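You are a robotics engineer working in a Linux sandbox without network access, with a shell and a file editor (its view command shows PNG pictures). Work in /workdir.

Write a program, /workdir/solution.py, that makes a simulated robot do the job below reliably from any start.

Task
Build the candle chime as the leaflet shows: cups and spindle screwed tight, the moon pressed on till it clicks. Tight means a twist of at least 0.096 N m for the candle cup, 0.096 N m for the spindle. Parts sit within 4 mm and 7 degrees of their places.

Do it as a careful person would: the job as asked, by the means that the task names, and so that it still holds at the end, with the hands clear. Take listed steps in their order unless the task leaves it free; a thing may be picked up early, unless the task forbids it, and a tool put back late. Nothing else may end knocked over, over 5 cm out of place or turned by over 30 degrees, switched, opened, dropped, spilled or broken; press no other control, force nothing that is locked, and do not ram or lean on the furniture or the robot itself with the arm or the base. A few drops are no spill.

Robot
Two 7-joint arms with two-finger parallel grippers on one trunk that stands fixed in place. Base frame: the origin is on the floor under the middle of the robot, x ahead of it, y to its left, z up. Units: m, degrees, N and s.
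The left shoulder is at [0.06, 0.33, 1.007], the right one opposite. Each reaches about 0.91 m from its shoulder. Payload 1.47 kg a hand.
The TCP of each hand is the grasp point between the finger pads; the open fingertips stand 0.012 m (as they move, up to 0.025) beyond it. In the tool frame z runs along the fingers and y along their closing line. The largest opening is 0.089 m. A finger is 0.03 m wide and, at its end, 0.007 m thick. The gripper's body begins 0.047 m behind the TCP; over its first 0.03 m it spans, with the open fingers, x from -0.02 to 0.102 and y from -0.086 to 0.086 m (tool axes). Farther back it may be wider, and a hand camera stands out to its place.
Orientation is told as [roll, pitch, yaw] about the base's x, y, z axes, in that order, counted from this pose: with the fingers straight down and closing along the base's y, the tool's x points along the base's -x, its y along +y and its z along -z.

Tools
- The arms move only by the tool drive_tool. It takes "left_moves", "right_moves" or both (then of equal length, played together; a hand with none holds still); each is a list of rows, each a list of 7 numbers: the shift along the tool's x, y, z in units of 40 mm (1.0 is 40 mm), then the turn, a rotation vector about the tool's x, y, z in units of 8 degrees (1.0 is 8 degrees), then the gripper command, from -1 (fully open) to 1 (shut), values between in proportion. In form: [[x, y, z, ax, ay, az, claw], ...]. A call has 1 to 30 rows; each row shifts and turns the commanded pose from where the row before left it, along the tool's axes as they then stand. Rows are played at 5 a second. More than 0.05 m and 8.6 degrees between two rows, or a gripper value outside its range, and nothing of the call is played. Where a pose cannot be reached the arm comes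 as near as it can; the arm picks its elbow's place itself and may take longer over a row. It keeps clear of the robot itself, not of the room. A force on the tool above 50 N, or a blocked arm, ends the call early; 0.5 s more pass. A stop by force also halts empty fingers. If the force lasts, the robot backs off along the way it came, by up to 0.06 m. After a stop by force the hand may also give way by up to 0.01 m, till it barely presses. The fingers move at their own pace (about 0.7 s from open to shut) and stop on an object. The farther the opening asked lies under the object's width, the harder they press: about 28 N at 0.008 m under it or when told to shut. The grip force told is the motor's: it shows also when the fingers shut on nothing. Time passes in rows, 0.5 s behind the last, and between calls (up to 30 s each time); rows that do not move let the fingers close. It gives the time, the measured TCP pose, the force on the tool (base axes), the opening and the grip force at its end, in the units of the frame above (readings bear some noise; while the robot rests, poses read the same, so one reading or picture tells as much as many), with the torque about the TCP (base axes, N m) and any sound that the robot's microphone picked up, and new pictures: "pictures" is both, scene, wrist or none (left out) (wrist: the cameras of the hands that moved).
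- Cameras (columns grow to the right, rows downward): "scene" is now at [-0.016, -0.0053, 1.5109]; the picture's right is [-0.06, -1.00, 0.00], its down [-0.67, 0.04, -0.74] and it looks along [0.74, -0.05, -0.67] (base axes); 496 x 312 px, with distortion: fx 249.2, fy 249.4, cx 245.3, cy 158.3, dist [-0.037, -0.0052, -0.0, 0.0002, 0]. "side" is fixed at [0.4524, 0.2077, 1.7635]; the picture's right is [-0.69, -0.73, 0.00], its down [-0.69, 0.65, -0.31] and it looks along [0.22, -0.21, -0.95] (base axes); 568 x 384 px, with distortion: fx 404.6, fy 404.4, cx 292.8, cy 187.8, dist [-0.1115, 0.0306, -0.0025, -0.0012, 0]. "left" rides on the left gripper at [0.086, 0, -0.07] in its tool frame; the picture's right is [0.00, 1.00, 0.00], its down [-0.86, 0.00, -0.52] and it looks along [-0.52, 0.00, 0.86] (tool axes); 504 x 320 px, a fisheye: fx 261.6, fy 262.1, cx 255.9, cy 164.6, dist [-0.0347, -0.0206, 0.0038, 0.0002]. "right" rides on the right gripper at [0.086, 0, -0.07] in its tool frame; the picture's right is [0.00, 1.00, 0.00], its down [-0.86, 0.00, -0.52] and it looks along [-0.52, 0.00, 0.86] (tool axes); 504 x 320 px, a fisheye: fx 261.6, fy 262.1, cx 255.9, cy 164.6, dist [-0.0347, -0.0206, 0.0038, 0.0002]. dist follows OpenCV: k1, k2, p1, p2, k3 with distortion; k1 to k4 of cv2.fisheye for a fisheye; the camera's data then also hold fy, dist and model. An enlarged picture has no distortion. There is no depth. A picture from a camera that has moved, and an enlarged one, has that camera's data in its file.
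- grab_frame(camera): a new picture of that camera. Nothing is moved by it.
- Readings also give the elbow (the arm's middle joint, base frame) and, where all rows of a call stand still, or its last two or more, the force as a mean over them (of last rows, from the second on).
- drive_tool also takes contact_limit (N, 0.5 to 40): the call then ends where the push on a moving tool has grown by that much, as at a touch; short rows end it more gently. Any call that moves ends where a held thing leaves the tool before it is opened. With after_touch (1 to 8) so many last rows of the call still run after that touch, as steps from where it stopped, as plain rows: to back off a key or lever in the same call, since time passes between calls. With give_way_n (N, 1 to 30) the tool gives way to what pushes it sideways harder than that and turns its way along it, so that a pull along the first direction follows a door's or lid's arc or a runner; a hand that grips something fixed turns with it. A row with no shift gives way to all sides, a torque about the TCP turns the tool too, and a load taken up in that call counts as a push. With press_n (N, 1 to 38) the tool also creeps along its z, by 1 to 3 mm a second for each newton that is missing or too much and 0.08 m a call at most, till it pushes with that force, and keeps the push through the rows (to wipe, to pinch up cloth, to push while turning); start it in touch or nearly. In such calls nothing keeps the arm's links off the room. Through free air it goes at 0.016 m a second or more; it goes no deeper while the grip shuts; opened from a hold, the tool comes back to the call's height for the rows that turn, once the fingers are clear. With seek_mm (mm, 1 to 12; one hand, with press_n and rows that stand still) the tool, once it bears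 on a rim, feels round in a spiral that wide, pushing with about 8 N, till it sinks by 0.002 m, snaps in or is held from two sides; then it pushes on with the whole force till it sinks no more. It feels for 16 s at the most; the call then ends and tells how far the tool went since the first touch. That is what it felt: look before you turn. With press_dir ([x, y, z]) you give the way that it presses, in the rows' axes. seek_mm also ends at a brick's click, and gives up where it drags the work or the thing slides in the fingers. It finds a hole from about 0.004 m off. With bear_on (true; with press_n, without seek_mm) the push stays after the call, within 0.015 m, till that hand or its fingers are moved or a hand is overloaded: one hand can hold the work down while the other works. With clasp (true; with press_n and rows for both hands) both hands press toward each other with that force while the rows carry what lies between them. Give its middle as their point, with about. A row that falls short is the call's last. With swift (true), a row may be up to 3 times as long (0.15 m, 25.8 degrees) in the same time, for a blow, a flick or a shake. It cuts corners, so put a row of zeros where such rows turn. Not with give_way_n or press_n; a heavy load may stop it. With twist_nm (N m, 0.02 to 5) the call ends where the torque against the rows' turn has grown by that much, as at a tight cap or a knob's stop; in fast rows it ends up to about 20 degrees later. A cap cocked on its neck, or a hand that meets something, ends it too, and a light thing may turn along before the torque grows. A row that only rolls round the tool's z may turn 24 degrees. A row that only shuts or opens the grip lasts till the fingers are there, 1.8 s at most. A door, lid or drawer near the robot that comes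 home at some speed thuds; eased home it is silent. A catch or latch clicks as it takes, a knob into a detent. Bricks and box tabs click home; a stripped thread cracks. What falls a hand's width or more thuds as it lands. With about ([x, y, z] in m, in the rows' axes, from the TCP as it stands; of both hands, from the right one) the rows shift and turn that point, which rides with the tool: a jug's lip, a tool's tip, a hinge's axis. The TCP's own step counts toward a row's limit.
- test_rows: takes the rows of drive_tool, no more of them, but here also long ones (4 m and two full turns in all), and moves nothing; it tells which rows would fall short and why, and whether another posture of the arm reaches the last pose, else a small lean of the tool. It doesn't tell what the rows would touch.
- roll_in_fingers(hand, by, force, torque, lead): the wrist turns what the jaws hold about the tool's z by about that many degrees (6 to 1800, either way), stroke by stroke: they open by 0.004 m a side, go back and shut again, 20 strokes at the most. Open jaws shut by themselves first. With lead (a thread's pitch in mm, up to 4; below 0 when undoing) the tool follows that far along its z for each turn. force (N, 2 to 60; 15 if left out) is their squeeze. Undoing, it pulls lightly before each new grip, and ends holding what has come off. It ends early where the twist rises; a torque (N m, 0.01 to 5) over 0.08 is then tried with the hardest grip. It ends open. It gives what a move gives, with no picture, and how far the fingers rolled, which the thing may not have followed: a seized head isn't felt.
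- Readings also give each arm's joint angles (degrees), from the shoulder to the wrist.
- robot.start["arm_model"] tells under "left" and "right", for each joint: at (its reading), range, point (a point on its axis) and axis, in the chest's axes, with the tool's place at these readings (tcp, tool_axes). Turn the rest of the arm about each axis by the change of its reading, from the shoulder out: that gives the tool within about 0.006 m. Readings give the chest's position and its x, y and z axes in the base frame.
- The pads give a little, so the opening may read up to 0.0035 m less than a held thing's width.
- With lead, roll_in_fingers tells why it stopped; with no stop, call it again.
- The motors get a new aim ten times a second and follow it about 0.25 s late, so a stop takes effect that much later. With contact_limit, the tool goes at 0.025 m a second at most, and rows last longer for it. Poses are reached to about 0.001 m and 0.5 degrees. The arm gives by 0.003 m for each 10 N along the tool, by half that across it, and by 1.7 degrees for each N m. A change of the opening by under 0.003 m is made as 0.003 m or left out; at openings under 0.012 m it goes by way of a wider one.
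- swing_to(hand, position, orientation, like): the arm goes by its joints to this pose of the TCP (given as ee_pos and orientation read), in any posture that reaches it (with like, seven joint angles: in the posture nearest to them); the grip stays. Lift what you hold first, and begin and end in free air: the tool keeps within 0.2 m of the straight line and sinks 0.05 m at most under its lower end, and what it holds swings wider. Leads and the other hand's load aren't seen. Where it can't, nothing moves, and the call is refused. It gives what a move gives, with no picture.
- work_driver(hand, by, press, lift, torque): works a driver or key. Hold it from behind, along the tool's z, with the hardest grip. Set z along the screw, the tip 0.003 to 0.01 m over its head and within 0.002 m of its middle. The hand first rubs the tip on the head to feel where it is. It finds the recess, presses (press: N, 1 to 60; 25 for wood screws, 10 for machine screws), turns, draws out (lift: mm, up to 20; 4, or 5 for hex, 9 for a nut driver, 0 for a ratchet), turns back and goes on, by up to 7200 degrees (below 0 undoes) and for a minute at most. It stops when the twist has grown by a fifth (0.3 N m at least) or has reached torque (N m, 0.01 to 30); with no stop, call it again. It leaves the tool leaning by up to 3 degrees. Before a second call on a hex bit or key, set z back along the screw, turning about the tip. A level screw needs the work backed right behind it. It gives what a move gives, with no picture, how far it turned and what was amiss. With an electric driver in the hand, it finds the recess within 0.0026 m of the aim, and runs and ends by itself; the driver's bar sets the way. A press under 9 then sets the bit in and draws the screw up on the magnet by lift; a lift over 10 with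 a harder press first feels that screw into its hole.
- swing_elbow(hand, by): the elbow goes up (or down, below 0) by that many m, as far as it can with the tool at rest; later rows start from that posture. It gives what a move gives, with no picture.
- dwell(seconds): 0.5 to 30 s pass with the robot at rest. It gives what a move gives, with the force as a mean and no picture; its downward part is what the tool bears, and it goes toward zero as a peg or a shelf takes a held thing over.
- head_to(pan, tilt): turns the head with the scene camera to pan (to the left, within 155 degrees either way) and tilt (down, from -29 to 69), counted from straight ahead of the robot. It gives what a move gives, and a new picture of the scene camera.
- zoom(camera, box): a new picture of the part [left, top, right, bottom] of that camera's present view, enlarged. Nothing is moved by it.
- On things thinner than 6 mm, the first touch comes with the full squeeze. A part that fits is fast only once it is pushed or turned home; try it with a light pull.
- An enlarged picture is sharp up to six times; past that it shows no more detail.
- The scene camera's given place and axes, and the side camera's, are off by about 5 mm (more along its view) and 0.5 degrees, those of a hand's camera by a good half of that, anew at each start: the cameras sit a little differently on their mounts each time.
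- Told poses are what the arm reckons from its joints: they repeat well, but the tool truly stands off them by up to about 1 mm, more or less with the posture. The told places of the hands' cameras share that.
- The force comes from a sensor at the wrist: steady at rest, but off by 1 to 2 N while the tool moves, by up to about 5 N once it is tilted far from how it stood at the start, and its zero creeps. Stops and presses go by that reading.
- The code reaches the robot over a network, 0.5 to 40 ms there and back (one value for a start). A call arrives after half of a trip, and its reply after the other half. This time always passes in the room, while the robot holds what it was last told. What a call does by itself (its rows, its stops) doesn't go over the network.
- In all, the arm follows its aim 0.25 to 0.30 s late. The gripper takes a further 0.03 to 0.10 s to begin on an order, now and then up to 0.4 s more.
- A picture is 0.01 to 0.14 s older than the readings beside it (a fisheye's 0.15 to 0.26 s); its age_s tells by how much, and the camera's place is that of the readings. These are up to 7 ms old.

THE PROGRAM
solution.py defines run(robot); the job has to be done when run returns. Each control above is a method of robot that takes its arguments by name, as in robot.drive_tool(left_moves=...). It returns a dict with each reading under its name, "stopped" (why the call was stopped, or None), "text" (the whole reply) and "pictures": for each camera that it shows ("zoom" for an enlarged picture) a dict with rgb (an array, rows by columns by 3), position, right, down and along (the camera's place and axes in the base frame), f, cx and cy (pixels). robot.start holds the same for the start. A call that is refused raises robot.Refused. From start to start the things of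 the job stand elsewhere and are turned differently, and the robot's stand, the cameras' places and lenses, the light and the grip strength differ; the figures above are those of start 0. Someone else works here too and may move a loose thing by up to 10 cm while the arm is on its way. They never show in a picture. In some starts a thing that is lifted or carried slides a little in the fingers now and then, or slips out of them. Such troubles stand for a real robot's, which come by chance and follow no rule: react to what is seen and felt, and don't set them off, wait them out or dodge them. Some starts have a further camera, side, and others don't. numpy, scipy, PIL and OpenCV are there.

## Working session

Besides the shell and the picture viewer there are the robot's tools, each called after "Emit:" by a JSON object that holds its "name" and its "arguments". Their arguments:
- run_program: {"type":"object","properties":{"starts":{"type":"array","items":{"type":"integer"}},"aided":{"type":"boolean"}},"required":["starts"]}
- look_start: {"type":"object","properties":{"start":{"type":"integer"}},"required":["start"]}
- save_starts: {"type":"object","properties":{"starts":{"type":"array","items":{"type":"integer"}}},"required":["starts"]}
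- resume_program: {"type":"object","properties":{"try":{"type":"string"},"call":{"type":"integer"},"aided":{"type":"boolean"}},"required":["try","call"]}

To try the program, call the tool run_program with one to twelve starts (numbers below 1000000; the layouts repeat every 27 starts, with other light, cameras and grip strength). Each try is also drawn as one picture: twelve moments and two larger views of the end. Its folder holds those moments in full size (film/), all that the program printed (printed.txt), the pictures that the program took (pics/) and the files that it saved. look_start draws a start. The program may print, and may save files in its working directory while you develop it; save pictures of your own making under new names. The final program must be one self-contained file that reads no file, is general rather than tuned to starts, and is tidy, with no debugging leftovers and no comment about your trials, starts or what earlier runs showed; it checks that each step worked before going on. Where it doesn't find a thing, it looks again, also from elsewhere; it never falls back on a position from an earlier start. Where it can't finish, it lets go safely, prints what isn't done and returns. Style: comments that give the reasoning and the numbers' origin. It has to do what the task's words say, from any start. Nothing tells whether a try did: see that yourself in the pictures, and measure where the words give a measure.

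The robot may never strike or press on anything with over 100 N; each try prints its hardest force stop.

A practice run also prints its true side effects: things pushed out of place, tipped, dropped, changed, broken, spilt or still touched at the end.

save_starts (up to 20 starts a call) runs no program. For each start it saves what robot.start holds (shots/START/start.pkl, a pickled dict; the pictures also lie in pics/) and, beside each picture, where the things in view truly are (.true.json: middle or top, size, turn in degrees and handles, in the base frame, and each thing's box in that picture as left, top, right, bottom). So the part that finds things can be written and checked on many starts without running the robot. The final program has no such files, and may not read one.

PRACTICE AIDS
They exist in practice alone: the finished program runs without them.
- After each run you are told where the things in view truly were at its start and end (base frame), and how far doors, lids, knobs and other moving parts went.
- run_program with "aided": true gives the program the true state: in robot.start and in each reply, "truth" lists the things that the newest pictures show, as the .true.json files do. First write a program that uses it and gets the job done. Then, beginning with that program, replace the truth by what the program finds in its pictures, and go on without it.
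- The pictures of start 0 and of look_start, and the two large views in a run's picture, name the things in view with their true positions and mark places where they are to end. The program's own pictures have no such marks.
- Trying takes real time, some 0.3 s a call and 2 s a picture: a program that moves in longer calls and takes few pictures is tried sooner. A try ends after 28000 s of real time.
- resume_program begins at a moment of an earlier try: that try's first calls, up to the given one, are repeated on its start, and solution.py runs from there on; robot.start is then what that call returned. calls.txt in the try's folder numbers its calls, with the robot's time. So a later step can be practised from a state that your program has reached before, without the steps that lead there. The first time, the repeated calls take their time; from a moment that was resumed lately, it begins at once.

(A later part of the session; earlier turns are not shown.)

```bash
cd /workdir; cat src/d_arm.py src/f_plan.py
```

```text
# ---------------------------------------------------------------------- arms

WIDEST = 89             # mm: the grippers' largest opening
ROW = (0.04, 8)         # drive_tool's units of shift and turn; also the longest row used here
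SETTLE = 3              # rows that stand still before a picture: the arm is 0.3 s late, the picture 0.26 s old
UPPER_ARM, FOREARM, WRIST_OFFSET, HAND_LENGTH = 0.2977, 0.3512, 0.076, 0.247    # from robot.start["arm_model"]
FOREARM_KINK = 12.75    # the forearm's own axis lies this far under the line from elbow to wrist
OPEN_FINGERS = Mesh(*[box(14.7, 3.9, -25.6, 11.8, (-0.5, y)) for y in (-48.5, 48.5)])     # as the hand's camera sees them
CORNERS = grid((0, 1), (0, 1), (0, 1))
CUBE = Mesh(box(0.5, 0.5, 0, 1, (0.5, 0.5))).triangles / MM


def tool_axes(heading, lean):
    """The tool with its x (the camera's side) at this bearing and its fingers leaned that way from straight down."""
    return turn(x=180, y=-lean, z=heading)


def fingertip(opening):
    """How far the fingertips stand beyond the TCP (mm): they swing on links of 55 mm, from 12 when open to 25."""
    return np.sqrt(55 ** 2 - (opening / 2 - 8.8) ** 2) - 30


def hand_boxes(opening):
    """The hand as boxes (low and high corner, in the tool's frame) that count on both sides of y = 0.

    The sizes come from the gripper's description and from pictures that one hand took of the other.
    """
    h, t = opening / 2, fingertip(opening)
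    boxes = [(-15, h, t - 11, 15, h + 7.5, t), (-15, h, t - 43, 15, h + 14, t - 11),                    # finger
             (-14, h + 3, t - 72, 14, h + 22, t - 43), (-8, h + 20, t - 72, 8, h + 34, t - 50),         # its root
             (-8, 35, t - 83 - 0.44 * h, 8, 54 + 0.76 * h, t - 61),                                     # its links
             (-23, -54, -62, 34, 54, -47), (-29, -54, -90, 37, 54, -62), (-38, -54, -165, 40, 54, -90),  # body
             (-58, -20, -122, -30, 20, -81), (-48, -48, -300, 48, 48, -165),                            # plug, wrist
             (73, -15, -104, 115, 15, -62), (38, -6, -128, 80, 6, -95)]                                 # camera
    return np.stack([np.stack([vector(*b[:3]) + 0 * vector(h), vector(*b[3:]) + 0 * vector(h)], -2) for b in boxes], -3) * MM


def solids(bodies):
    """Every box of the bodies, mirror images too, as a pose that also stretches the unit cube to it."""
    stretched = []
    for T, boxes in bodies:
        for low, high in boxes:
            for y in {low[1], -high[1]}:
                stretched.append(T @ pose((low[0], y, low[2]), np.diag(high - low)))
    return np.array(stretched)


def filling(bodies, step=12 * MM):
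    """Points that fill the bodies."""
    return np.concatenate([apply(S, grid(*(np.linspace(0, 1, 2 + int(side / step)) for side in length(S[:3, :3].T))))
                           for S in solids(bodies)])


def gaps(T, boxes, points):
    """For each pose of a body, how far each point lies outside its boxes (below 0 inside), along the freest axis."""
    x, y, z = np.moveaxis(inverse(T)[:, :3].astype(np.float32) @ np.c_[points, np.ones(len(points))].T.astype(np.float32), 1, 0)
    y, nearest = np.abs(y), np.inf
    middles, halves = (np.moveaxis(v, (-2, -1), (0, 1))[..., None].astype(np.float32)
                       for v in (boxes.mean(-2), np.ptp(boxes, axis=-2) / 2))
    for m, h in zip(middles, halves):
        nearest = np.minimum(nearest, np.maximum(np.maximum(abs(x - m[0]) - h[0], abs(y - m[1]) - h[1]), abs(z - m[2]) - h[2]))
    return nearest


class Space:
    """What a hand must keep clear of: the ground, and balls that are smallest near the places of work."""

    def __init__(self, ground, points, places):
        def cells(p):
            far = length(p[:, None] - np.array(places)).min(1)
            return np.select([far < 0.03, far < 0.07, far < 0.15], [2, 4, 8], 16) * MM

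        self.ground = ground
        # The ground itself needs no balls, except along its steps.
        points = points[points[:, 2] > ground(points[:, None] + around(0, 3 * MM)).min(1) + 0.5 * MM]
        self.points = thinned(points, cells(points))
        self.radii = (0.6 * cells(self.points)).astype(np.float32)

    def clearance(self, arm, T, opening):
        """For each of a stack of tool poses, the least gap of hand, forearm and load to anything."""
        least, opening = np.full(len(T), np.inf), np.broadcast_to(opening, len(T))
        for i in range(0, len(T), 32):
            rows = slice(i, i + 32)
            for frames, boxes in arm.bodies(T[rows], opening[rows]):
                corners = boxes[..., CORNERS, (0, 1, 2)].reshape(boxes.shape[:-3] + (-1, 3))
                corners = apply(frames, np.concatenate([corners, corners * (1, -1, 1)], -2))
                least[rows] = np.min([least[rows], (corners[..., 2] - self.ground(corners)).min(1),
                                      (gaps(frames, boxes, self.points) - self.radii).min(1, initial=1)], 0)
        return least

    def blocked(self, eyes, target, near):
        """Per eye, the degrees by which a ball reaches into the cone of sight. Balls near the target don't count."""
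        distance = length(self.points - target)
        rays, distance = unit(self.points - target)[distance > near], distance[distance > near]
        off = np.arccos(np.clip(unit(eyes - target) @ rays.T, -1, 1)) / DEG
        return ((12 - off) * (distance < length(eyes - target)[:, None])).max(1, initial=0)


class Arm:
    def __init__(self, robot, name):
        self.robot, self.name, self.reading = robot, name, robot.start
        self.shoulder = np.add(robot.start["arm_model"][name]["point"][1], robot.start["chest position"])
        self.aim, self.opening = self.told, WIDEST      # what the arm was last told to do
        self.camera = Camera(robot, name, self.told)
        self.load = None                                # the held thing; its first link is where the tool stands

    def read(self, what):
        return np.array(self.reading[f"{self.name}_{what}"])

    @property
    def told(self):
        return move(*self.read("ee_pos")) @ turn(*self.read("orientation")) @ turn(y=180)

    @property
    def width(self):
        return self.read("width") / MM

    @property
    def in_hand(self):
        """The load's pose in the tool's frame."""
        return inverse(self.load.links[0].pose) @ self.load.pose

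    @property
    def home(self):
        """Over the table's near side, too high to hide anything on it from the head's camera."""
        return move(0.59, 1.2 * self.shoulder[1], self.shoulder[2] + 0.04) @ tool_axes(0, 0)

    def links(self, T):
        """Elbow, wrist, the forearm's axis and the wrist offset's direction, with the elbow up as the arm keeps it."""
        z = T[..., :3, 2]
        flange = T[..., :3, 3] - HAND_LENGTH * z
        axis = flange - self.shoulder
        for _ in range(4):
            offset = unit(axis - dot(axis, z)[..., None] * z)
            wrist = flange - WRIST_OFFSET * offset
            span, out = length(wrist - self.shoulder)[..., None], unit(wrist - self.shoulder)
            up = unit(UP - out * out[..., 2:])
            rise = np.arccos(np.clip((UPPER_ARM ** 2 + span ** 2 - FOREARM ** 2) / (2 * UPPER_ARM * span), -1, 1))
            elbow = self.shoulder + UPPER_ARM * (np.cos(rise) * out + np.sin(rise) * up)
            fall = np.arcsin(np.clip(UPPER_ARM * np.sin(rise) / FOREARM, -1, 1)) + FOREARM_KINK * DEG
            axis = np.cos(fall) * out - np.sin(fall) * up
        return elbow, wrist, axis, offset

    def strain(self, T):
        """0 where the arm reaches the pose with ease, 1 at the edge of what it can follow, more beyond.

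        The edges: the arm nearly stretched (0.649 m) or folded, the upper arm nearly upright or the wrist
        nearly straight (there joints spin wildly), and the two rolling joints near their stops at 175 degrees.
        """
        elbow, wrist, axis, offset = self.links(T)
        z, span = T[..., :3, 2], length(wrist - self.shoulder)
        forward = dot(elbow - self.shoulder, unit((wrist - self.shoulder) * (1, 1, 0)))
        bend = angle(axis, z)
        forearm_roll = angle_about(axis, np.cross(UP, wrist - self.shoulder), np.cross(axis, z))
        hand_roll = angle_about(z, offset, T[..., :3, 0])
        return np.max([0 * span, (span - 0.585) / 0.04, (0.3 - span) / 0.05, (0.06 - forward) / 0.05,
                       (40 - bend) / 18, (bend - 130) / 20, (abs(forearm_roll) - 125) / 30, (abs(hand_roll) - 140) / 22], 0)

    def bodies(self, T, opening):
        """Hand, forearm and load as pairs of pose and boxes."""
        elbow, wrist, *_ = self.links(T)
        along = unit(elbow - wrist)
        across = unit(np.cross(UP, along))
        bodies = [(T, hand_boxes(opening)),
                  (pose(wrist, np.stack([along, across, np.cross(along, across)], -1)),
                   np.array([[(-0.05, -0.05, -0.05), (FOREARM, 0.05, 0.05)]]))]
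        if self.load:
            half = np.ptp(self.load.mesh.skin, axis=0) / 2
            bodies.append((T @ self.in_hand @ pose(self.load.mesh.middle), np.array([[-half, half]])))
        return bodies

    def play(self, poses=(), rest=0, **limits):
        """Drives through the poses, then stands still for some rows. Tells whether it got to the last one."""
        poses = np.array([self.aim, *poses])
        poses = np.concatenate([poses, np.repeat(poses[-1:], rest, 0)])
        steps = inverse(poses[:-1]) @ poses[1:]
        rows = np.c_[steps[:, :3, 3] / ROW[0], rotvec(steps) / DEG / ROW[1], np.full(len(steps), 1 - 2 * self.opening / WIDEST)]
        for i in range(0, len(rows), 30):
            self.reading = self.robot.drive_tool(**{f"{self.name}_moves": rows[i:i + 30].tolist()}, **limits)
            self.aim = poses[min(i + 30, len(rows))]
            distance, twist = apart(self.aim, self.told)
            if self.reading["stopped"] or distance > 4 * MM or twist > 2:
                self.aim = self.told
                return False
        return True

    def slide(self, goal, step=ROW[0], rest=0, **limits):
        """A straight move; its speed is five steps a second."""
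        return self.play(line(self.aim, goal, step), rest, **limits)

    def set_fingers(self, opening):
        self.opening = float(opening)
        self.play(rest=1)

    def squeeze(self, width):
        """Shuts on a thing of this width; the full force comes 8 mm under it. Tells whether that is what it holds."""
        self.set_fingers(max(0, width - 9))
        return width - 4 < self.width < width + 2

    def feel(self, point):
        """The force on the tool at rest, and its torque about the point."""
        self.play(rest=2)
        force = self.read("mean force")
        return force, self.read("torque") + np.cross(self.told[:3, 3] - point, force)

    def swing_home(self):
        """Goes home by the joints, into the posture that the strain is reckoned for. Needs free air on the way."""
        self.reading = self.robot.swing_to(hand=self.name, position=self.home[:3, 3].tolist(), orientation=[0, 0, 180],
                                           like=[-8, 20, 0, 85, 0, 75, -8])
        self.aim = self.told

    def raise_elbow(self):
        """Long moves let the elbow drift aside, where the joints' stops are not where the strain expects them."""
        rise = self.links(self.aim)[0][2] - self.read("elbow")[2]
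        if rise > 0.02:
            self.reading = self.robot.swing_elbow(hand=self.name, by=float(rise))

    def route(self, goal, space):
        """The corners of the quickest free way to the goal among random poses, by a lazily checked road map."""
        ends, opening = np.array([self.aim, goal]), self.width
        between = line(*ends, 0.005, 1)
        between = between[RANDOM.integers(len(between), size=60)]
        between[30:, :3, :3] = tool_axes(RANDOM.uniform(-130, 130, 30), RANDOM.uniform(0, 30, 30))[:, :3, :3]
        nodes = np.concatenate([ends, *(move(z=d) @ ends for d in (0.03, 0.08, 0.15)),
                                *(ends @ move(z=-d) for d in (0.04, 0.1)),
                                pose(RANDOM.uniform((-0.2, -0.1, -0.02), (0.03, 0.1, 0.16), (60, 3))) @ between])
        at_ends = space.clearance(self, ends, opening), np.maximum(self.strain(ends), 1)

        def penalty(poses):
            """A gap of 20 mm is wanted, since the arm cuts corners; near the ends, only as much as they leave."""
            distance, twist = apart(poses[:, None], ends)
            away = distance + twist * DEG * 0.05
            wanted = np.minimum((at_ends[0] + 0.15 * away).min(1), 20 * MM)
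            gap = space.clearance(self, poses, opening)
            fatal = (gap < np.minimum(wanted - MM, 3 * MM)) | (self.strain(poses) > (at_ends[1] - 3 * away).max(1).clip(1) + 0.05)
            return (np.maximum(wanted - gap, 0) / (6 * MM)) ** 2 + 1e4 * fatal

        nodes = nodes[(penalty(nodes) < 1e4) | (np.arange(len(nodes)) < 2)]
        distance, twist = apart(nodes[:, None], nodes)
        costs, checked = np.maximum(distance / ROW[0], twist / ROW[1]) + 2, set()
        while True:
            totals, previous = dijkstra(costs, indices=1, return_predecessors=True)
            path = [0]
            while path[-1] != 1:
                path.append(previous[path[-1]])
            unchecked = [edge for edge in itertools.pairwise(path) if edge not in checked]
            if totals[0] >= 1e4:
                return None
            if not unchecked:
                return nodes[path[1:]]
            i, j = unchecked[0]
            costs[i, j] = costs[j, i] = costs[i, j] + penalty(line(nodes[i], nodes[j], 0.012, 5)).sum()
            checked |= {(i, j), (j, i)}


# ------------------------------------------------------------------ planning

STAND_OFF = 55 * MM     # from here the hand's camera sees a part past the fingertips
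HOVER = 15 * MM         # over the top of a seat, while the part's place in the fingers is still unsure


@dataclass
class Plan:
    """How one arm holds a part along a path."""
    arm: Arm
    grip: Grip
    centre: np.ndarray      # of where the pads bear, in the part's frame
    hold: np.ndarray        # the tool's pose in the part's frame
    opening: float          # mm, to reach round the part and to let go of it
    path: np.ndarray        # the part's poses, from where it is taken to where it is let go
    cost: float

    @property
    def tools(self):
        """The tool's poses along the path, and stood off from both its ends."""
        tools = self.path @ self.hold
        return np.concatenate([tools, tools[[0, -1]] @ move(z=-STAND_OFF)])


def shortfall(value, least, wanted, weight=1):
    """A cost: 0 from the wanted value up, the weight at the least, and steep and forbidding below that."""
    short = np.maximum(wanted - value, 0) / (wanted - least)
    return np.where(short > 1, FORBIDDEN * np.minimum(short, 8), weight * short ** 2)


def plan_hold(arm, kind, grip, leans, path_of, space):
    """The best way for the arm to hold the part by this grip, leaned within a range, along one of the paths.

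    path_of(rows of three numbers from 0 to 1) gives stacks of the part's poses and a cost for each.
    """
    points, skin, tip = grip.points(kind.mesh), thinned(kind.mesh.skin, kind.mesh.radius / 20 + MM), fingertip(grip.width) * MM
    backs = move(z=-STAND_OFF * np.array([0.25, 0.6, 1]))

    def decode(rows):
        heading, lean, x, z, pad_x, pad_z, margin = rows.T[:7]
        heading = 180 * (abs(heading) > 90) if grip.flat else heading
        hold = move(x, 0, z) @ tool_axes(heading, lean) @ move(-pad_x, 0, -pad_z)
        # The pads are 30 by 37 mm; their outer 1.5 mm are not counted on. The length that they bear on steadies the part.
        x, _, z = np.moveaxis(apply(inverse(hold), points), -1, 0)
        bears = np.clip(np.min([15 * MM - abs(x), tip - z, z - tip + 37 * MM], 0) / (1.5 * MM) - 0.5, 0, 1) + 1e-9
        centre = bears @ points / bears.sum(1, keepdims=True)
        steady = np.sqrt(12 * dot(bears, length(points - centre[:, None]) ** 2) / (bears.sum(1) + 0.5))
        return centre, steady, hold, grip.width + 2 * margin, *path_of(rows[:, 7:])

    def cost(rows, bar):
        centre, steady, hold, opening, path, total = decode(rows)
        whole = length(np.ptp(points, axis=0))
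        total = total + shortfall(steady, min(5 * MM, 0.35 * whole), min(22 * MM, 0.9 * whole), 2)
        # Friction alone bears the weight's torque about the closing line.
        lever = dot(np.cross(UP, (path @ hold[:, None])[:, 0, :3, 1]), (path[:, 0, :3, :3] @ (kind.mesh.middle * UP - centre)[..., None])[..., 0])
        total += (lever / 0.02) ** 2 + shortfall(rows[:, 6], 2, 7, 0.7) + 0.3 * (rows[:, 1] / 60) ** 2

        tools = path @ hold[:, None]
        total += 0.3 * (apart(tools, arm.home)[1] / 120).mean(1) ** 2
        ends = tools[:, [0, -1]]
        tools = np.concatenate([tools, (ends[:, :, None] @ backs).reshape(len(rows), -1, 4, 4)], 1)
        total += shortfall(-arm.strain(tools).max(1), -0.9, 0, 2)

        # The dearer checks come last, and only for what may still win. The part itself: it must not stand out
        # of the gripped width near the pads, and must pass the open fingers.
        checks = [lambda i: shortfall(gaps(hold[i], hand_boxes(grip.width + 5), skin).min(1), 1.2 * MM, 2.3 * MM),
                  *(lambda i, back=back: shortfall(gaps(hold[i] @ back, hand_boxes(opening[i]), skin).min(1), MM, 2 * MM, 0.3) for back in backs),
                  *(lambda i, k=k: shortfall(space.clearance(arm, ends[i, k], grip.width), MM, 5 * MM, 0.5) for k in (0, 1)),
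                  *(lambda i, k=k: shortfall(space.clearance(arm, tools[i, k], opening[i]), MM, 6 * MM, 0.5) for k in range(tools.shape[1]))]
        for check in checks:
            i = total < min(bar, np.sort(total)[:100][-1] + FORBIDDEN)
            total[i] += check(i) if i.any() else 0
            total[~i] += FORBIDDEN
        return total

    (x_low, _, z_low), (x_high, _, z_high) = points.min(0), points.max(0)
    rows, value = search(cost, (-180, leans[0], x_low, z_low, -14 * MM, tip - 30 * MM, 2.5, 0, 0, 0),
                         (180, leans[1], x_high, z_high, 14 * MM, tip, 8, 1, 1, 1), first=2000, batch=200, rounds=12)
    centre, _, hold, opening, path, _ = decode(rows[None])
    return Plan(arm, grip, centre[0], hold[0], max(opening[0], 13), path[0], value)


def best_plan(arms, thing, grips, path_of, space):
    """The best plan of any arm, grip and lean, likeliest first; None if none is allowed."""
    best = None
    arms = sorted(arms, key=lambda arm: length(thing.middle - arm.shoulder))
    for leans, grip, arm in itertools.product(((-10, 40), (40, 95), (-75, -10)), grips, arms):
        plan = plan_hold(arm, thing.kind, grip, leans, path_of, space)
        if plan.cost < (best.cost if best else FORBIDDEN):
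            best = plan
        if best and best.cost < 1.5:
            break
    return best


def carrying(thing, goal, period):
    """Paths that lift the thing out of where it is and lower it into the goal, turned by any multiple of the period."""
    kind, start = thing.kind, thing.pose
    up = start[:3, 2] if thing.stand else UP
    lifts = pose(np.outer((0, 0.5, 1), up) * (kind.sunk * MM * bool(thing.stand) + HOVER)) @ start

    def path_of(u):
        spins = period * np.floor(u[:, 0] * 360 / period) if period else 360 * u[:, 0]
        # Where the hand can't follow it all the way, a part may be let go a little early; it then slides home.
        early = u[:, 1] * min(0.3 * kind.depth, 6) * (not kind.short)
        heights = np.stack([kind.depth + HOVER / MM + 0 * early, kind.depth / 2 + early, kind.short + early], 1) * MM
        lowering = goal @ turn(z=spins[:, None]) @ move(z=heights)
        return np.concatenate([np.repeat(lifts[None], len(u), 0), lowering], 1), early / 4
    return path_of


def twisting(thing, degrees):
    """Paths that turn the thing about its axis: by the degrees, or by as much of them as the arm can in one stroke."""
    def path_of(u):
        sweep = np.sign(degrees) * np.minimum(abs(degrees), 30 + 130 * u[:, 0])
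        return thing.pose @ turn(z=np.outer(sweep, np.linspace(0, 1, 7))), 4 - 4 * abs(sweep) / min(abs(degrees), 160)
    return path_of
```

```bash
cd /workdir; cat src/e_world.py
```

```text
# --------------------------------------------------------------------- world

POSE_ERROR = leeway(0.5, 0.08)  # how far a tool stands off its told pose: up to 1 mm, by the robot's description


class World:
    """The robot, and all that it knows of the table."""

    def __init__(self, robot):
        self.robot, self.arms = robot, [Arm(robot, "left"), Arm(robot, "right")]
        self.head_stand = camera_pose(robot.start["pictures"]["scene"])
        self.head = Camera(robot, "scene", self.head_stand)
        self.base, self.tray, self.table = None, None, 0.0
        self.built, self.loose, self.stands, self.clutter = [], [], [], np.zeros((0, 3))

    def other(self, arm):
        return self.arms[arm is self.arms[0]]

    @property
    def things(self):
        return [thing for thing in (self.base, *self.built, *self.stands, *self.loose) if thing]

    def ground(self, points):
        """The height of table, mat or base plate under the points.

        The leaflet stands behind the tray and walls may stand beside it: there the ground counts as rising steeply.
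        """
        height = np.full(points.shape[:-1], self.table)
        if self.tray:
            beyond = abs(apply(inverse(self.tray.pose), points)[..., :2]) - TRAY_HALF
            height += MAT_HEIGHT * (beyond < 0).all(-1)
            behind = (beyond[..., 0] - 0.03) * (points[..., 0] > self.tray.pose[0, 3])
            beside = np.minimum(beyond[..., 1] - 0.2, abs(points[..., 1]) - 0.52)
            height += 7 * np.maximum(behind, 0) + 20 * np.maximum(beside, 0)
        if self.base:
            height += PLATE[1] * (length(points[..., :2] - self.base.pose[:2, 3]) < PLATE[0])
        return height

    def space(self, places, arm=None, without=(), extra=()):
        """The obstacles round the places; with an arm named, the other arm is one of them."""
        points = [self.clutter, *extra, *(thing.skin for thing in [self.tray, *self.things] if thing and thing not in without)]
        if arm:
            other = self.other(arm)
            points.append(filling(other.bodies(other.aim, other.width)))
        return Space(self.ground, np.concatenate(points), places)

    def screens(self):
        """The hands' triangles."""
        boxes = solids([(arm.told, hand_boxes(arm.width)) for arm in self.arms])
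        return apply(boxes[:, None], CUBE).reshape(-1, 3, 3)

    def shoot(self, arm, points):
        """A picture of the points from the arm's camera or, with no arm, from the head's."""
        if arm is None:
            return self.head.shoot(Link(self.head_stand), points, self.screens())
        return arm.camera.shoot(Link(arm.told), points, self.screens())

    def travel(self, arm, goal, rest=SETTLE):
        """Takes the tool to the goal through free air."""
        for _ in range(3):
            distance, twist = apart(arm.told, goal)
            if distance < 1.5 * MM and twist < 1:
                return
            corners = arm.route(goal, self.space([arm.aim[:3, 3], goal[:3, 3]], arm))
            if corners is None:
                continue
            # A row that stands still at each corner lets the arm catch up.
            legs = [[*line(a, b, *ROW), b] for a, b in itertools.pairwise([arm.aim, *corners])]
            arrived = arm.play(sum(legs, [])[:-1], rest)
            arm.raise_elbow()
            arm.aim = arm.told
            if arrived:
                return
        raise Trouble(f"the {arm.name} hand finds no free way ({arm.reading['stopped']})")

    def viewpoint(self, arm, target, space, wish, near=0.03):
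        """A free tool pose whose camera sees the target, as the wish (a cost of tool pose and eye) likes best."""
        def tool(rows):
            heading, lean, tilt, down, aside, distance = rows.T
            T = tool_axes(heading, lean) @ turn(x=tilt)
            eye = target - (T @ turn(x=aside, y=-down))[:, :3, 2] * distance[:, None]
            return pose(eye - T[:, :3, :3] @ arm.camera.pose[:3, 3]) @ T, eye

        def cost(rows, bar):
            T, eye = tool(rows)
            distance, twist = apart(T, arm.aim)
            strain = arm.strain(T)
            total = wish(T, eye) + strain ** 2 + 100 * np.maximum(strain - 0.9, 0) + distance + twist / 200
            open_ = total < min(bar, 15)
            gap = space.clearance(arm, T[open_], arm.width)
            total[open_] += np.maximum(25 * MM - gap, 0) / MM + space.blocked(eye[open_], target, near) / 3
            return total + 100 * ~open_

        # The camera looks 31 degrees off the tool's z; from 12 to 40 the fingers are out of the way.
        rows, value = search(cost, (-180, -60, -60, 12, -25, 0.13), (180, 80, 60, 40, 25, 0.5))
        if value > 15:
            raise Trouble(f"the {arm.name} camera finds no view")
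        return tool(rows[None])[0][0]

    def go_home(self, arm):
        self.travel(arm, arm.home, rest=0)

    def find_base(self):
        """Finds the base's round plate with the head camera, at whatever height its size tells."""
        for pan in (0, 25, -25):
            self.head_stand = camera_pose(self.robot.head_to(pan=pan, tilt=47)["pictures"]["scene"])
            spots = grid(np.arange(0.4, 1, 0.008), np.arange(-0.5, 0.5, 0.008), np.arange(0.6, 0.95, 0.03))
            view = self.shoot(None, spots[::97])
            pieces = view.outline(BASE.mesh, pose(spots.mean(0)), None, 50)
            scores = [view.agreement(BASE.mesh, pieces, pose(some), 2).mean(1) for some in np.array_split(spots, 50)]
            base = Thing(BASE, [Link(pose(spots[np.concatenate(scores).argmax()]))])
            adjust([base], [view], {base.links[0]: leeway(50)})
            view = self.shoot(None, around(base.middle, 0.11))
            adjust([base], [view], {base.links[0]: leeway(50)}, width=8)
            scan_spin(base, [view], 45)
            if adjust([base], [view], {base.links[0]: leeway(20, (0, 0, 5))})[0][0] > 0.4:
                self.base, self.table = base, base.pose[2, 3] - MAT_HEIGHT
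                base.links[0].accept()
                return
        raise Trouble("the chime's base is not to be seen")

    def calibrate_hand(self, arm):
        """Finds where the hand's camera truly sits from where it sees the open fingers, and gives views of the base."""
        base, views = self.base, []
        ahead = bearing(base.middle - arm.shoulder)
        for heading, lean in ((-100, 35), (0, 20), (100, 10)):
            def wish(T, eye):
                return apart(T, tool_axes(ahead + heading * np.sign(ahead), lean))[1] / 10 + 20 * length(eye - base.middle)

            self.travel(arm, self.viewpoint(arm, base.middle, self.space([base.middle], arm), wish, near=0.2))
            views.append(self.shoot(arm, around(base.middle, 0.105)))
            if len(views) == 1:
                fingers = Thing(None, [Link(arm.told)], OPEN_FINGERS)
                tips = apply(arm.told, around(0, (0.02, 0.055, 0.015)))
                view = arm.camera.shoot(Link(arm.told), tips, np.zeros((0, 3, 3)))
                if locate(fingers, [view], leeway(10)) < 0.25:
                    raise Trouble(f"the {arm.name} camera does not see its fingers")
                arm.camera.mount.nominal = inverse(fingers.pose) @ arm.told @ arm.camera.mount.pose
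                views[0].update()
                locate(base, views, leeway(30, (0, 0, 1)))
        self.go_home(arm)
        return views

    def calibrate(self):
        """Finds base and tray, and with them how the three cameras truly sit on their mounts."""
        self.find_base()
        base, seen_by_head = self.base, self.base.pose
        # Till the table has been looked at, all that is up to 0.15 m over it counts as taken.
        self.clutter = base.middle + grid(np.arange(-0.2, 0.3, 0.02), np.arange(-0.5, 0.5, 0.02), [0.15])
        views = [view for arm in self.arms for view in self.calibrate_hand(arm)]
        # Only with the right mounts do views from a differently turned hand agree on the base.
        leeways = {base.links[0]: leeway(5, (0, 0, 2)), **{arm.camera.mount: leeway(0.5, 0.4) for arm in self.arms},
                   **{view.links[0]: POSE_ERROR for view in views}}
        if adjust([base], views, leeways, width=10)[0][0] < 0.4:
            raise Trouble("the cameras do not agree on the base")
        for link in leeways:
            link.accept()
        self.table = base.pose[2, 3] - MAT_HEIGHT
        self.head.mount.nominal = inverse(self.head_stand) @ base.pose @ inverse(seen_by_head) @ self.head_stand

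    def overview(self):
        """Pictures of the whole tray and the table round it: three from the head, and two from over it with each hand."""
        middle = (self.tray or self.base).pose[:3, 3]
        for arm in self.arms:
            self.go_home(arm)
        views = [self.shoot(None, around(middle + (-0.02, y, 0), (0.22, 0.1, 0))) for y in (0.26, 0, -0.26)]
        for arm in self.arms:
            for y in (0.35, 0.12):
                target = middle + (-0.01, np.sign(arm.shoulder[1]) * y, 0)

                # From this height and lean the table's depth just fits between the fingers and the picture's top.
                def wish(T, eye):
                    return 40 * length(eye - target - 0.48 * UP) + apart(T, tool_axes(0, 18))[1] / 8

                self.travel(arm, self.viewpoint(arm, target, self.space([target], arm), wish, near=0.2))
                views.append(self.shoot(arm, around(target, (0.21, 0.17, 0))))
            self.go_home(arm)
        return views

    def spots(self, step):
        """Places on the ground where a part may lie: the tray, and the table in front and beside."""
        x, y = TRAY_HALF
        spots = apply(self.tray.pose, vector(*grid(np.arange(-x - 0.06, x + 0.02, step), np.arange(-y - 0.16, y + 0.16, step)).T))
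        spots[:, 2] = self.ground(spots)
        return spots

    def find_tray(self, views):
        """Finds the tray under the base. With it, learns the head camera's mount and how each camera sees the colours."""
        by_hands = [view for view in views if self.head.mount not in view.links]
        tray = Thing(TRAY, [Link(pose(self.base.pose[:3, 3]))])
        if locate(tray, by_hands, leeway((120, 120, 0), (0, 0, 5)), [self.base]) < 0.4:
            raise Trouble("the tray is not to be seen")
        adjust([tray, self.base], views, {tray.links[0]: leeway((3, 3, 0), (0, 0, 0.5)), self.head.mount: leeway(10, 1),
                                          **{view.links[0]: POSE_ERROR for view in by_hands}}, width=8)
        self.tray = tray
        spots = self.spots(0.01)
        for camera in (self.head, *(arm.camera for arm in self.arms)):
            for name, height in (("table", 0), ("mat", MAT_HEIGHT), ("brass", MAT_HEIGHT + PLATE[1])):
                points = spots[abs(spots[:, 2] - self.table - height) < MM]
                camera.palette[name] = np.median(np.concatenate([sample(view.chroma, view.pixels(points))[view.shows(view.pixels(points))]
                                                                 for view in views if camera.mount in view.links]), 0)
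            # Measured against the brass, so that a colour cast drops out.
            camera.palette.update(silver=camera.palette["brass"] - (0.19, 0.58), wood=camera.palette["brass"] - (0.02, 0.38))

    def take_stock(self, views):
        """Finds all that is not built in or held."""
        spots, held = self.spots(0.004), [arm.load for arm in self.arms if arm.load]
        occupied = [thing.stand for thing in self.loose]
        self.loose, self.stands = [], [stand for stand in self.stands if stand.kind not in SLOTS and stand not in occupied]

        def found(thing, among):
            among.append(thing)
            for view in views:
                view.explain(thing.triangles)

        for view in views:
            view.explain(view.screens_of([*self.things, *held]))
        for kind, (held_kind, slots) in SLOTS.items():
            stand = seek(kind, views, spots[spots[:, 2] > self.table], self.things)
            if stand is None:
                raise Trouble(f"the {kind.name} is not to be seen")
            for x in slots:
                thing = Thing(held_kind, [Link(stand.pose @ move(x * MM, 0, held_kind.raised * MM))])
                thing.stand = stand
                if held_kind.period:
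                    scan_spin(thing, views, held_kind.period / 2, [stand])
                # By its outline alone, since the stars mirror the wood.
                thing.score = adjust([thing], views, {thing.links[0]: slack(thing, 1)}, 2, [stand, *self.things])[0][0]
                if thing.score > 0.5:
                    found(thing, self.loose)
            found(stand, self.stands)
        for kind, count in COUNTS.items():
            for _ in range(count - sum(thing.kind is kind for thing in (*self.built, *self.loose, *held))):
                thing = seek(kind, views, spots, self.things)
                if thing is None:
                    break
                found(thing, self.loose)
                T = thing.pose
                if kind.holder and angle(T[:3, 2], UP) < 20 and T[2, 3] - self.ground(T[None, :3, 3])[0] > (kind.raised - 4) * MM:
                    thing.stand = Thing(None, [Link(T)], kind.holder)
                    found(thing.stand, self.stands)

        # What is left that is neither table nor mat, such as a cloth, counts as a heap 60 mm high.
        spots = self.spots(0.008) + 0.025 * UP
        pixels = [view.pixels(spots) for view in views]
        seen = sum(sample(view.free, p) for view, p in zip(views, pixels))
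        odd = sum(sample(view.free * (1 - view.paint["table"] - view.paint["wood"] - view.paint["mat"]), p) for view, p in zip(views, pixels))
        spots = spots[(odd > np.maximum(1.5, 0.7 * seen)) & (spots[:, 0] > self.tray.pose[0, 3] - TRAY_HALF[0])]
        self.clutter = np.concatenate([spots + height * UP for height in (-0.015, 0, 0.015, 0.03)])

    def survey(self):
        views = self.overview()
        if self.tray is None:
            self.find_tray(views)
        self.take_stock(views)
```

```bash
cd /workdir; cat src/g_job.py dev.py
```

```text
# ----------------------------------------------------------------------- job

SEEN = 0.35             # the least share of a thing's outline on edges, in a close picture, for it to count as there
GIVE = 0.15 * MM        # how far the arm gives sideways for each newton
TIGHT = 0.16            # N m: the 0.096 that is asked, and three times the torque reading's noise
TURNS = 3.2             # a thread's length: 3 mm at a pitch of 1 mm, and a little
PITCH = 1 * MM


class Job(World):
    def make_way(self, plan):
        """Sends the other hand home if it is near where the plan goes."""
        other, tools = self.other(plan.arm), plan.tools
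        space = Space(lambda points: np.zeros(points.shape[:-1]), filling(other.bodies(other.aim, other.width)), tools[:1, :3, 3])
        if space.clearance(plan.arm, tools, plan.opening).min() < 0.04:
            self.go_home(other)

    def plan(self, thing, path_of, grips=None):
        ends = path_of(np.full((1, 3), 0.5))[0][0, [0, -1]]
        space = self.space(apply(ends, thing.mesh.middle[None])[:, 0], without=[thing])
        return best_plan(self.arms, thing, grips or thing.kind.grips, path_of, space)

    def look_at(self, arm, thing):
        """A close picture of the thing, from above and aside."""
        def wish(T, eye):
            return ((angle(eye - thing.middle, UP) - 35) / 15) ** 2 + 15 * length(eye - thing.middle)

        space = self.space([thing.middle], arm)
        self.travel(arm, self.viewpoint(arm, thing.middle, space, wish, near=thing.mesh.radius + 3 * MM))
        return self.shoot(arm, around(thing.middle, thing.mesh.radius + 0.01))

    def refind(self, thing, views):
        """Corrects a loose thing's pose by close pictures."""
        around_it = [other for other in self.things if other is not thing]
        share = locate(thing, views, slack(thing, 4), around_it)
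        if share < SEEN:
            raise Trouble(f"the {thing.kind.name} is no longer where it was seen")
        return share

    def measure(self, top, views, held=None):
        """Corrects the poses of a built part and of all that it stands on, and of a held part, by close pictures.

        The first view's hand counts as standing where it is told, so that the result is good for that hand's moves.
        """
        stack = [thing for thing in [self.base, *self.built] if thing.links[-1] in top.links]
        leeways = {thing.links[-1]: leeway((side, side, 0.5), (tilt, tilt, spun))
                   for thing in stack[1:] for side, tilt, spun in [thing.kind.play]}
        leeways[self.base.links[0]] = leeway((2, 2, 0.5), (0.1, 0.1, 1))
        leeways.update({view.links[0]: 1.5 * POSE_ERROR for view in views[1:]})
        around_them = [thing for thing in self.things if thing not in stack]
        if held:
            # The pads hold it in their middle and along their plane; it can slide and turn in that plane.
            held.links[0] = views[0].links[0]
            slips = {held.links[1]: leeway((3, 0.3, 3), (1, 8, 1)), held.links[2]: leeway(0, (0, 0, 4 * bool(held.kind.period)))}
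            scan(held, views, slips, self.things)
            leeways.update(slips)
            stack.append(held)
        shares = adjust(stack, views, leeways, 8, around_them)
        self.base.links[0].accept()
        return dict(zip(stack, shares))

    def reach(self, plan, thing):
        """From standing off, puts the open fingers round the thing."""
        arm, goal = plan.arm, thing.pose @ plan.hold
        arm.slide(goal @ move(z=-0.85 * STAND_OFF))
        if not arm.slide(goal, 4 * MM, contact_limit=5):
            arm.slide(goal @ move(z=-STAND_OFF))
            raise Trouble(f"the fingers touch something on their way to the {thing.kind.name}")

    def stand_off(self, plan, thing):
        """Goes to where the fingers point at the thing, and gives the hand's picture of it."""
        self.make_way(plan)
        plan.arm.set_fingers(plan.opening)
        self.travel(plan.arm, thing.pose @ plan.hold @ move(z=-STAND_OFF))
        return self.shoot(plan.arm, around(thing.middle, thing.mesh.radius + 0.01))

    def withdraw(self, plan):
        plan.arm.load = None
        plan.arm.set_fingers(plan.opening)
        plan.arm.slide(plan.arm.aim @ move(z=-STAND_OFF), 10 * MM, rest=SETTLE)

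    def take(self, thing, paths):
        """Picks the thing up for one of paths(), and gives the plan; None if there is no grip for them."""
        views = []
        if not thing.stand:
            views.append(self.look_at(min(self.arms, key=lambda arm: length(thing.middle - arm.shoulder)), thing))
            self.refind(thing, views)
        for _ in range(3):
            plan = self.plan(thing, paths())
            if plan is None:
                return None
            views = [self.stand_off(plan, thing), *views]
            self.refind(thing, views)
            if length(thing.skin - apply(plan.path[0], thing.mesh.skin)).max() < 3 * MM:
                break
        arm = plan.arm
        self.reach(plan, thing)
        if not arm.squeeze(plan.grip.width):
            width = arm.width
            self.withdraw(plan)
            raise Trouble(f"the fingers shut to {width:.0f} mm on the {thing.kind.name}")
        self.loose.remove(thing)
        pads = pose(apply(inverse(plan.hold), plan.centre[None])[0])
        arm.load = Thing(thing.kind, [Link(arm.told), Link(pads), Link(inverse(plan.hold @ pads))])
        arm.slide(pose(plan.path[2, :3, 3] - plan.path[0, :3, 3]) @ arm.aim, 6 * MM)
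        return plan

    def watch(self, plan, target):
        """Puts the other hand's camera where it sees the target from the side, across the working camera's line of sight."""
        arm, other = plan.arm, self.other(plan.arm)
        tools = plan.tools[[3, -3, -1]]
        sight = unit((tools[0] @ arm.camera.pose)[:3, 3] - target)

        def wish(T, eye):
            return 3 * dot(unit(eye - target), sight) ** 2 + ((angle(eye - target, UP) - 62) / 18) ** 2 + 12 * length(eye - target)

        space = self.space([target], other, extra=[filling(arm.bodies(T, plan.opening)[:2]) for T in tools])
        self.travel(other, self.viewpoint(other, target, space, wish, near=0.022), rest=0)

    def insert(self, plan, seat, parent):
        """Brings the held part over its seat, lines it up by both cameras, lowers it and lets go."""
        arm, kind = plan.arm, seat.kind
        end = inverse(seat.pose) @ plan.path[-1]
        spun, last = pose(rotation=end[:3, :3]), end[2, 3]
        mouth = kind.depth * MM

        def tool(height):
            return seat.pose @ spun @ move(z=height) @ inverse(arm.in_hand)

        def height():
            return (inverse(seat.pose) @ arm.told @ arm.in_hand)[2, 3]

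        joint = (seat.pose @ move(z=mouth))[:3, 3]
        self.watch(plan, joint + 5 * MM * UP)
        self.travel(arm, tool(mouth + HOVER))
        for gap in (3 * MM, 1 * MM):
            points = np.concatenate([around(joint, 0.03), apply(arm.told @ arm.in_hand, kind.mesh.skin[::10])])
            shares = self.measure(parent, [self.shoot(each, points) for each in (arm, self.other(arm))], arm.load)
            if shares[arm.load][0] < SEEN:
                raise Trouble(f"the {kind.name} is not seen between the fingers")
            if gap > 2 * MM:
                arm.slide(tool(mouth + gap), 4 * MM, rest=SETTLE)
        free, _ = arm.feel(joint)
        aside, stalls = np.zeros(3), 0
        # Slowly where it meets its seat and where it gets home, since a stop comes 0.3 s late.
        for goal, step in ((mouth - 5 * MM, MM), (last + 4 * MM, 3 * MM), (last - 1.5 * MM * (last <= kind.short * MM + 0.5 * MM), MM)):
            while height() > goal + MM and not arm.slide(pose(aside) @ tool(goal), step, contact_limit=3):
                force = arm.feel(joint)[0] - free
                note(self.robot, 'stall', height() / MM, force)
                if height() < last + 1.5 * MM:
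                    break
                aside += force * GIVE * (1, 1, 0)
                stalls += 1
                if stalls > 4:
                    raise Trouble(f"the {kind.name} sticks {(height() - last) / MM:.0f} mm short of its seat")
        note(self.robot, 'seated', height() / MM, last / MM, arm.feel(joint)[0] - free)
        self.withdraw(plan)

    def check(self, arm, seat, short=0):
        """Looks with both hands' cameras whether the part sits in its seat."""
        views = [self.shoot(each, around(seat.middle, seat.mesh.radius + 0.015)) for each in (arm, self.other(arm))]
        self.measure(Thing(None, seat.links[:-1], seat.mesh), views)
        found = Thing(seat.kind, [Link(seat.pose @ move(z=short))])
        share = locate(found, views, slack(found, 4), [thing for thing in self.things if thing is not seat])
        off = inverse(seat.pose) @ found.pose
        note(self.robot, 'check', seat.kind.name, round(share, 2), off[:3, 3] / MM, rotvec(off) / DEG)
        return off

    def screw(self, thing):
        """Runs the part down its thread by the handiest grip, then tightens it by the widest."""
        kind = thing.kind
        for grips, degrees in ((kind.grips, 360 * TURNS), (kind.grips[:1], 360)):
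            plan = self.plan(thing, twisting(thing, -degrees), grips)
            if plan is None:
                raise Trouble(f"no hand can turn the {kind.name}")
            self.measure(thing, [self.stand_off(plan, thing)])
            self.reach(plan, thing)
            tight = self.strokes(plan, thing, degrees)
            self.withdraw(plan)
            if tight:
                return
        raise Trouble(f"the {kind.name} does not get tight")

    def strokes(self, plan, thing, degrees):
        """Turns the part clockwise, stroke by stroke; tells whether it got tight within the degrees."""
        arm, link, axis = plan.arm, thing.links[-1], thing.pose[:3, 3]
        sweep = -bearing((inverse(plan.path[0]) @ plan.path[-1])[:3, 0])

        def tool(turned_by):
            # It follows the thread, and presses on it by up to 1 N.
            return thing.pose @ turn(z=-turned_by) @ move(z=-(PITCH / 360 + 0.3 * MM / sweep) * turned_by) @ plan.hold

        def turned():
            return -bearing((inverse(thing.pose) @ arm.told @ inverse(plan.hold))[:3, 0])

        for _ in range(int(np.ceil(degrees / sweep))):
            _, free = arm.feel(axis)
            if not arm.squeeze(plan.grip.width):
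                raise Trouble(f"the fingers shut to {arm.width:.0f} mm on the {thing.kind.name}")
            if not arm.play(tool(np.linspace(0, sweep, int(sweep / 6) + 2)[1:]), twist_nm=0.08):
                # The twist has risen: on in small steps, each felt at rest.
                for step in np.arange(turned() + 2.5, sweep + 3, 2.5):
                    arm.play([tool(step)])
                    twist = (arm.feel(axis)[1] - free)[2]
                    note(self.robot, 'twist', round(step), round(twist, 3))
                    if twist > TIGHT:
                        link.nominal[2, 3] = thing.home
                        return True
            link.nominal[2, 3] = max(thing.home, link.nominal[2, 3] - PITCH * turned() / 360)
            arm.set_fingers(plan.opening)
            arm.play(tool(np.linspace(turned(), 0, int(sweep / ROW[1]) + 2)[1:]))
        return False

    def fit(self, kind, parent, at):
        """Fetches a part of the kind and fits it to the parent, at a pose in the parent's frame."""
        seat = Thing(kind, [*parent.links, Link(at)])
        for thing in sorted((thing for thing in self.loose if thing.kind is kind),
                            key=lambda thing: thing.middle[0] if thing.stand else length(thing.middle - seat.middle)):
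            plan = self.take(thing, lambda: carrying(thing, seat.pose, kind.period % 360))
            if plan:
                break
        else:
            raise Trouble(f"no hand can bring a {kind.name} to its seat")
        self.insert(plan, seat, parent)
        self.built.append(seat)
        off = self.check(plan.arm, seat, kind.short * MM)
        if kind in (CUP, SPINDLE):
            seat.home = at[2, 3]
            seat.links[-1].nominal = at @ move(z=kind.short * MM)
            self.screw(seat)
            self.check(plan.arm, seat)
        return seat

    def prepare(self):
        for arm in self.arms:
            arm.slide(move(z=max(0, arm.home[2, 3] - arm.aim[2, 3])) @ arm.aim)
            arm.swing_home()
        self.calibrate()
        self.survey()

    def build(self):
        """The leaflet's steps in its order. Heights are those of each seat over its parent's underside."""
        def at(x=0, y=0, z=0, turned_by=0):
            return move(x * MM, y * MM, z * MM) @ turn(z=turned_by)

        cups = [self.fit(CUP, self.base, at(x, y, 8)) for x, y in STUDS]
        column = self.fit(COLUMN, self.base, at(z=8))
        bar = self.fit(BAR, column, at(z=119.6, turned_by=90))
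        spindle = self.fit(SPINDLE, column, at(z=124.1))
        for cup in cups:
            self.fit(CANDLE, cup, at(z=13))
        for x in (-52, 52):
            self.fit(BELL, bar, at(x, z=6.8))
        carrier = self.fit(CARRIER, spindle, at(z=72, turned_by=-150))
        for eye in EYES:
            self.fit(STRIKER, carrier, at(78 * np.cos(eye * DEG), 78 * np.sin(eye * DEG), -53))
        self.fit(VANE, spindle, at(z=88))
        self.fit(MOON, spindle, at(z=112, turned_by=90))


# ================================================================ DEV HARNESS
import pickle, time as _time, os as _os, sys as _sys
np.set_printoptions(precision=2, suppress=True, linewidth=170)
_G = globals()
def _names():
    d = {}
    for k, v in _G.items():
        if isinstance(v, (Kind, Mesh)): d[id(v)] = k
        if isinstance(v, Kind):
            d[id(v.mesh)] = k + '.mesh'
            if v.holder: d[id(v.holder)] = k + '.holder'
    return d
def save(path, obj):
    names = _names()
    class P(pickle.Pickler):
        def persistent_id(self, o):
            if hasattr(type(o), 'IS_ROBOT'): return 'ROBOT'
            if isinstance(o, type) and _G.get(o.__name__) is o: return o.__name__
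            return names.get(id(o))
        def reducer_override(self, o):
            if isinstance(o, View):
                return _G['View'], (dict(rgb=o.rgb, f=o.f, cx=o.centre[0], cy=o.centre[1]), o.links, o.screens, o.palette)
            return NotImplemented
    with open(path, 'wb') as f: P(f).dump(obj)
def load(path, robot=None):
    class U(pickle.Unpickler):
        def persistent_load(self, n):
            if n == 'View': return lambda a, b, c, d=None: View(a, b, c, d)
            return robot if n == 'ROBOT' else eval(n, _G)
    with open(path, 'rb') as f: return U(f).load()
class Spy:
    """Counts calls, keeps the last reply and the truth."""
    IS_ROBOT = True
    def __init__(s, robot): s.r, s.start, s.Refused, s.n, s.t, s.truth, s.log = robot, robot.start, robot.Refused, 0, 0, [], open('log.txt', 'w', 1)
    def __getattr__(s, name):
        f = getattr(s.r, name)
        def call(**k):
            out = f(**k); s.n += 1; s.t = out.get('t', s.t); s.truth = out.get('truth') or s.truth
            h = 'left' if 'left_moves' in k else 'right' if 'right_moves' in k else None
            if h:
                known = ('left', 'right', 't:', 'chest', 'head', 'stopped', 'truth')
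                extra = ' '.join(x for x in out['text'].split('\n') if not x.startswith(known))
                print(s.n, 't', out['t'], h[0], len(k[h + '_moves']), {a: b for a, b in k.items() if 'moves' not in a} or '', 'p', out[h + '_ee_pos'], 'F', out.get(h + '_mean force', out[h + '_force']),
                      'T', out[h + '_torque'], 'w', out[h + '_width'], 'j', np.round(out[h + '_joint angles']).astype(int).tolist(), (out['stopped'] or '')[:150], extra[:200], file=s.log)
            else: print(s.n, name, k, *([out['t'], np.round(out[k['hand'] + '_joint angles']).astype(int).tolist(), out[k['hand'] + '_ee_pos'], out['stopped'] or ''] if 'hand' in k else []), file=s.log)
            return out
        return call
def note(robot, *a): print('##', *a, file=robot.log)
def draw(view, things, around=(), scale=1):
    im = cv2.resize(view.rgb, None, fx=scale, fy=scale, interpolation=cv2.INTER_CUBIC).copy()
    sc = view.screens_of([*things, *around])
    for t in things:
        p = view.outline(t.mesh, t.pose, sc, 300)
        for u, v in (view.pixels(apply(t.pose, t.mesh.points[p])) + .5) * scale - .5:
            cv2.circle(im, (int(round(u)), int(round(v))), 0, (255, 0, 0), -1)
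    return im
def sheet(path, ims, cols):
    from PIL import Image
    h, w = max(i.shape[0] for i in ims), max(i.shape[1] for i in ims)
    o = Image.new('RGB', (w * cols, h * -(-len(ims) // cols)))
    for k, i in enumerate(ims): o.paste(Image.fromarray(i), (w * (k % cols), h * (k // cols)))
    o.save(path)
def instrument(robot, job=None):
    """Overlay pictures, notes and checkpoints."""
    def wrap_method(name, after=None, before=None):
        f = getattr(Job, name)
        def g(self, *a, **k):
            if before: before(self, *a, **k)
            out = f(self, *a, **k)
            if after: after(self, out, *a, **k)
            return out
        setattr(Job, name, g)
    def shot(self, tag, views, things):
        others = [t for t in self.things if t not in things]
        sheet('v%04d_%s.png' % (robot.n, tag), [draw(v, things, others) for v in views], len(views))
    def measured(self, out, top, views, held=None):
        note(robot, 'measure', {t.kind.name: (round(float(s), 2), int(n)) for t, (s, n) in out.items()}, 'base', self.base.pose[:3, 3] / MM, round(bearing(self.base.pose[:3, 0]), 2),
             *(['held', held.links[1].correction / leeway(1, 1), held.links[2].correction[5] / DEG] if held else []),
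             'links', [l.correction / leeway(1, 1) for l in top.links[1:]], 'obs', [v.links[0].correction[:3] / MM for v in views[1:]])
        shot(self, 'measure', views, list(out))
        save('m%04d.pk' % robot.n, (self, views, top, held))
    wrap_method('measure', measured)
    f = Job.refind
    def refind(self, thing, views):
        before = thing.pose
        try: share = f(self, thing, views)
        except Trouble: share = 0; raise
        finally:
            note(robot, 'refind', thing.kind.name, round(share, 2), thing.middle / MM, 'tilt', round(angle(thing.pose[:3, 2], UP), 1), 'moved', np.round(apart(before, thing.pose) / np.array([MM, 1]), 1))
            shot(self, 'refind', views, [thing])
        return share
    Job.refind = refind
    def planned(self, p, thing, *a, **k):
        if p is None: return note(robot, 'plan', thing.kind.name, None)
        T = p.path[[0, -1]] @ p.hold
        note(robot, 'plan', thing.kind.name, p.arm.name, 'w', p.grip.width, 'cost %.1f lean %.0f' % (p.cost, np.arctan2(p.hold[2, 0], -p.hold[2, 2]) / DEG), 'head', wrap(bearing(T[:, :3, 1]) + 90).round(), 'centre', p.centre / MM, 'op %.0f' % p.opening)
    wrap_method('plan', planned)
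    fit, state = Job.fit, {'n': 0}
    def fit2(self, *a, **k):
        state['n'] += 1
        if state['n'] <= state.setdefault('done', len(self.built)): return self.built[state['n'] - 1]
        if state['n'] > STOP_AFTER: raise SystemExit
        note(robot, '======== part', state['n'], a[0].name); save('c%02d_%d.pk' % (state['n'], robot.n), self)
        return fit(self, *a, **k)
    Job.fit = fit2
    global WALL; WALL = _time.time()
STOP_AFTER = 99
def dev_run(robot, checkpoint=None):
    import traceback
    robot = Spy(robot)
    instrument(robot)
    try:
        if checkpoint:
            job = load(checkpoint, robot); robot.n = int(checkpoint[:-3].rsplit('_', 1)[1])
        else:
            job = Job(robot); job.prepare()
        job.build()
    except SystemExit: pass
    except Exception: print(traceback.format_exc()[-900:])
    print('built', len(job.built), 't', robot.t, 'calls', robot.n, 'wall', round(_time.time() - WALL))
```

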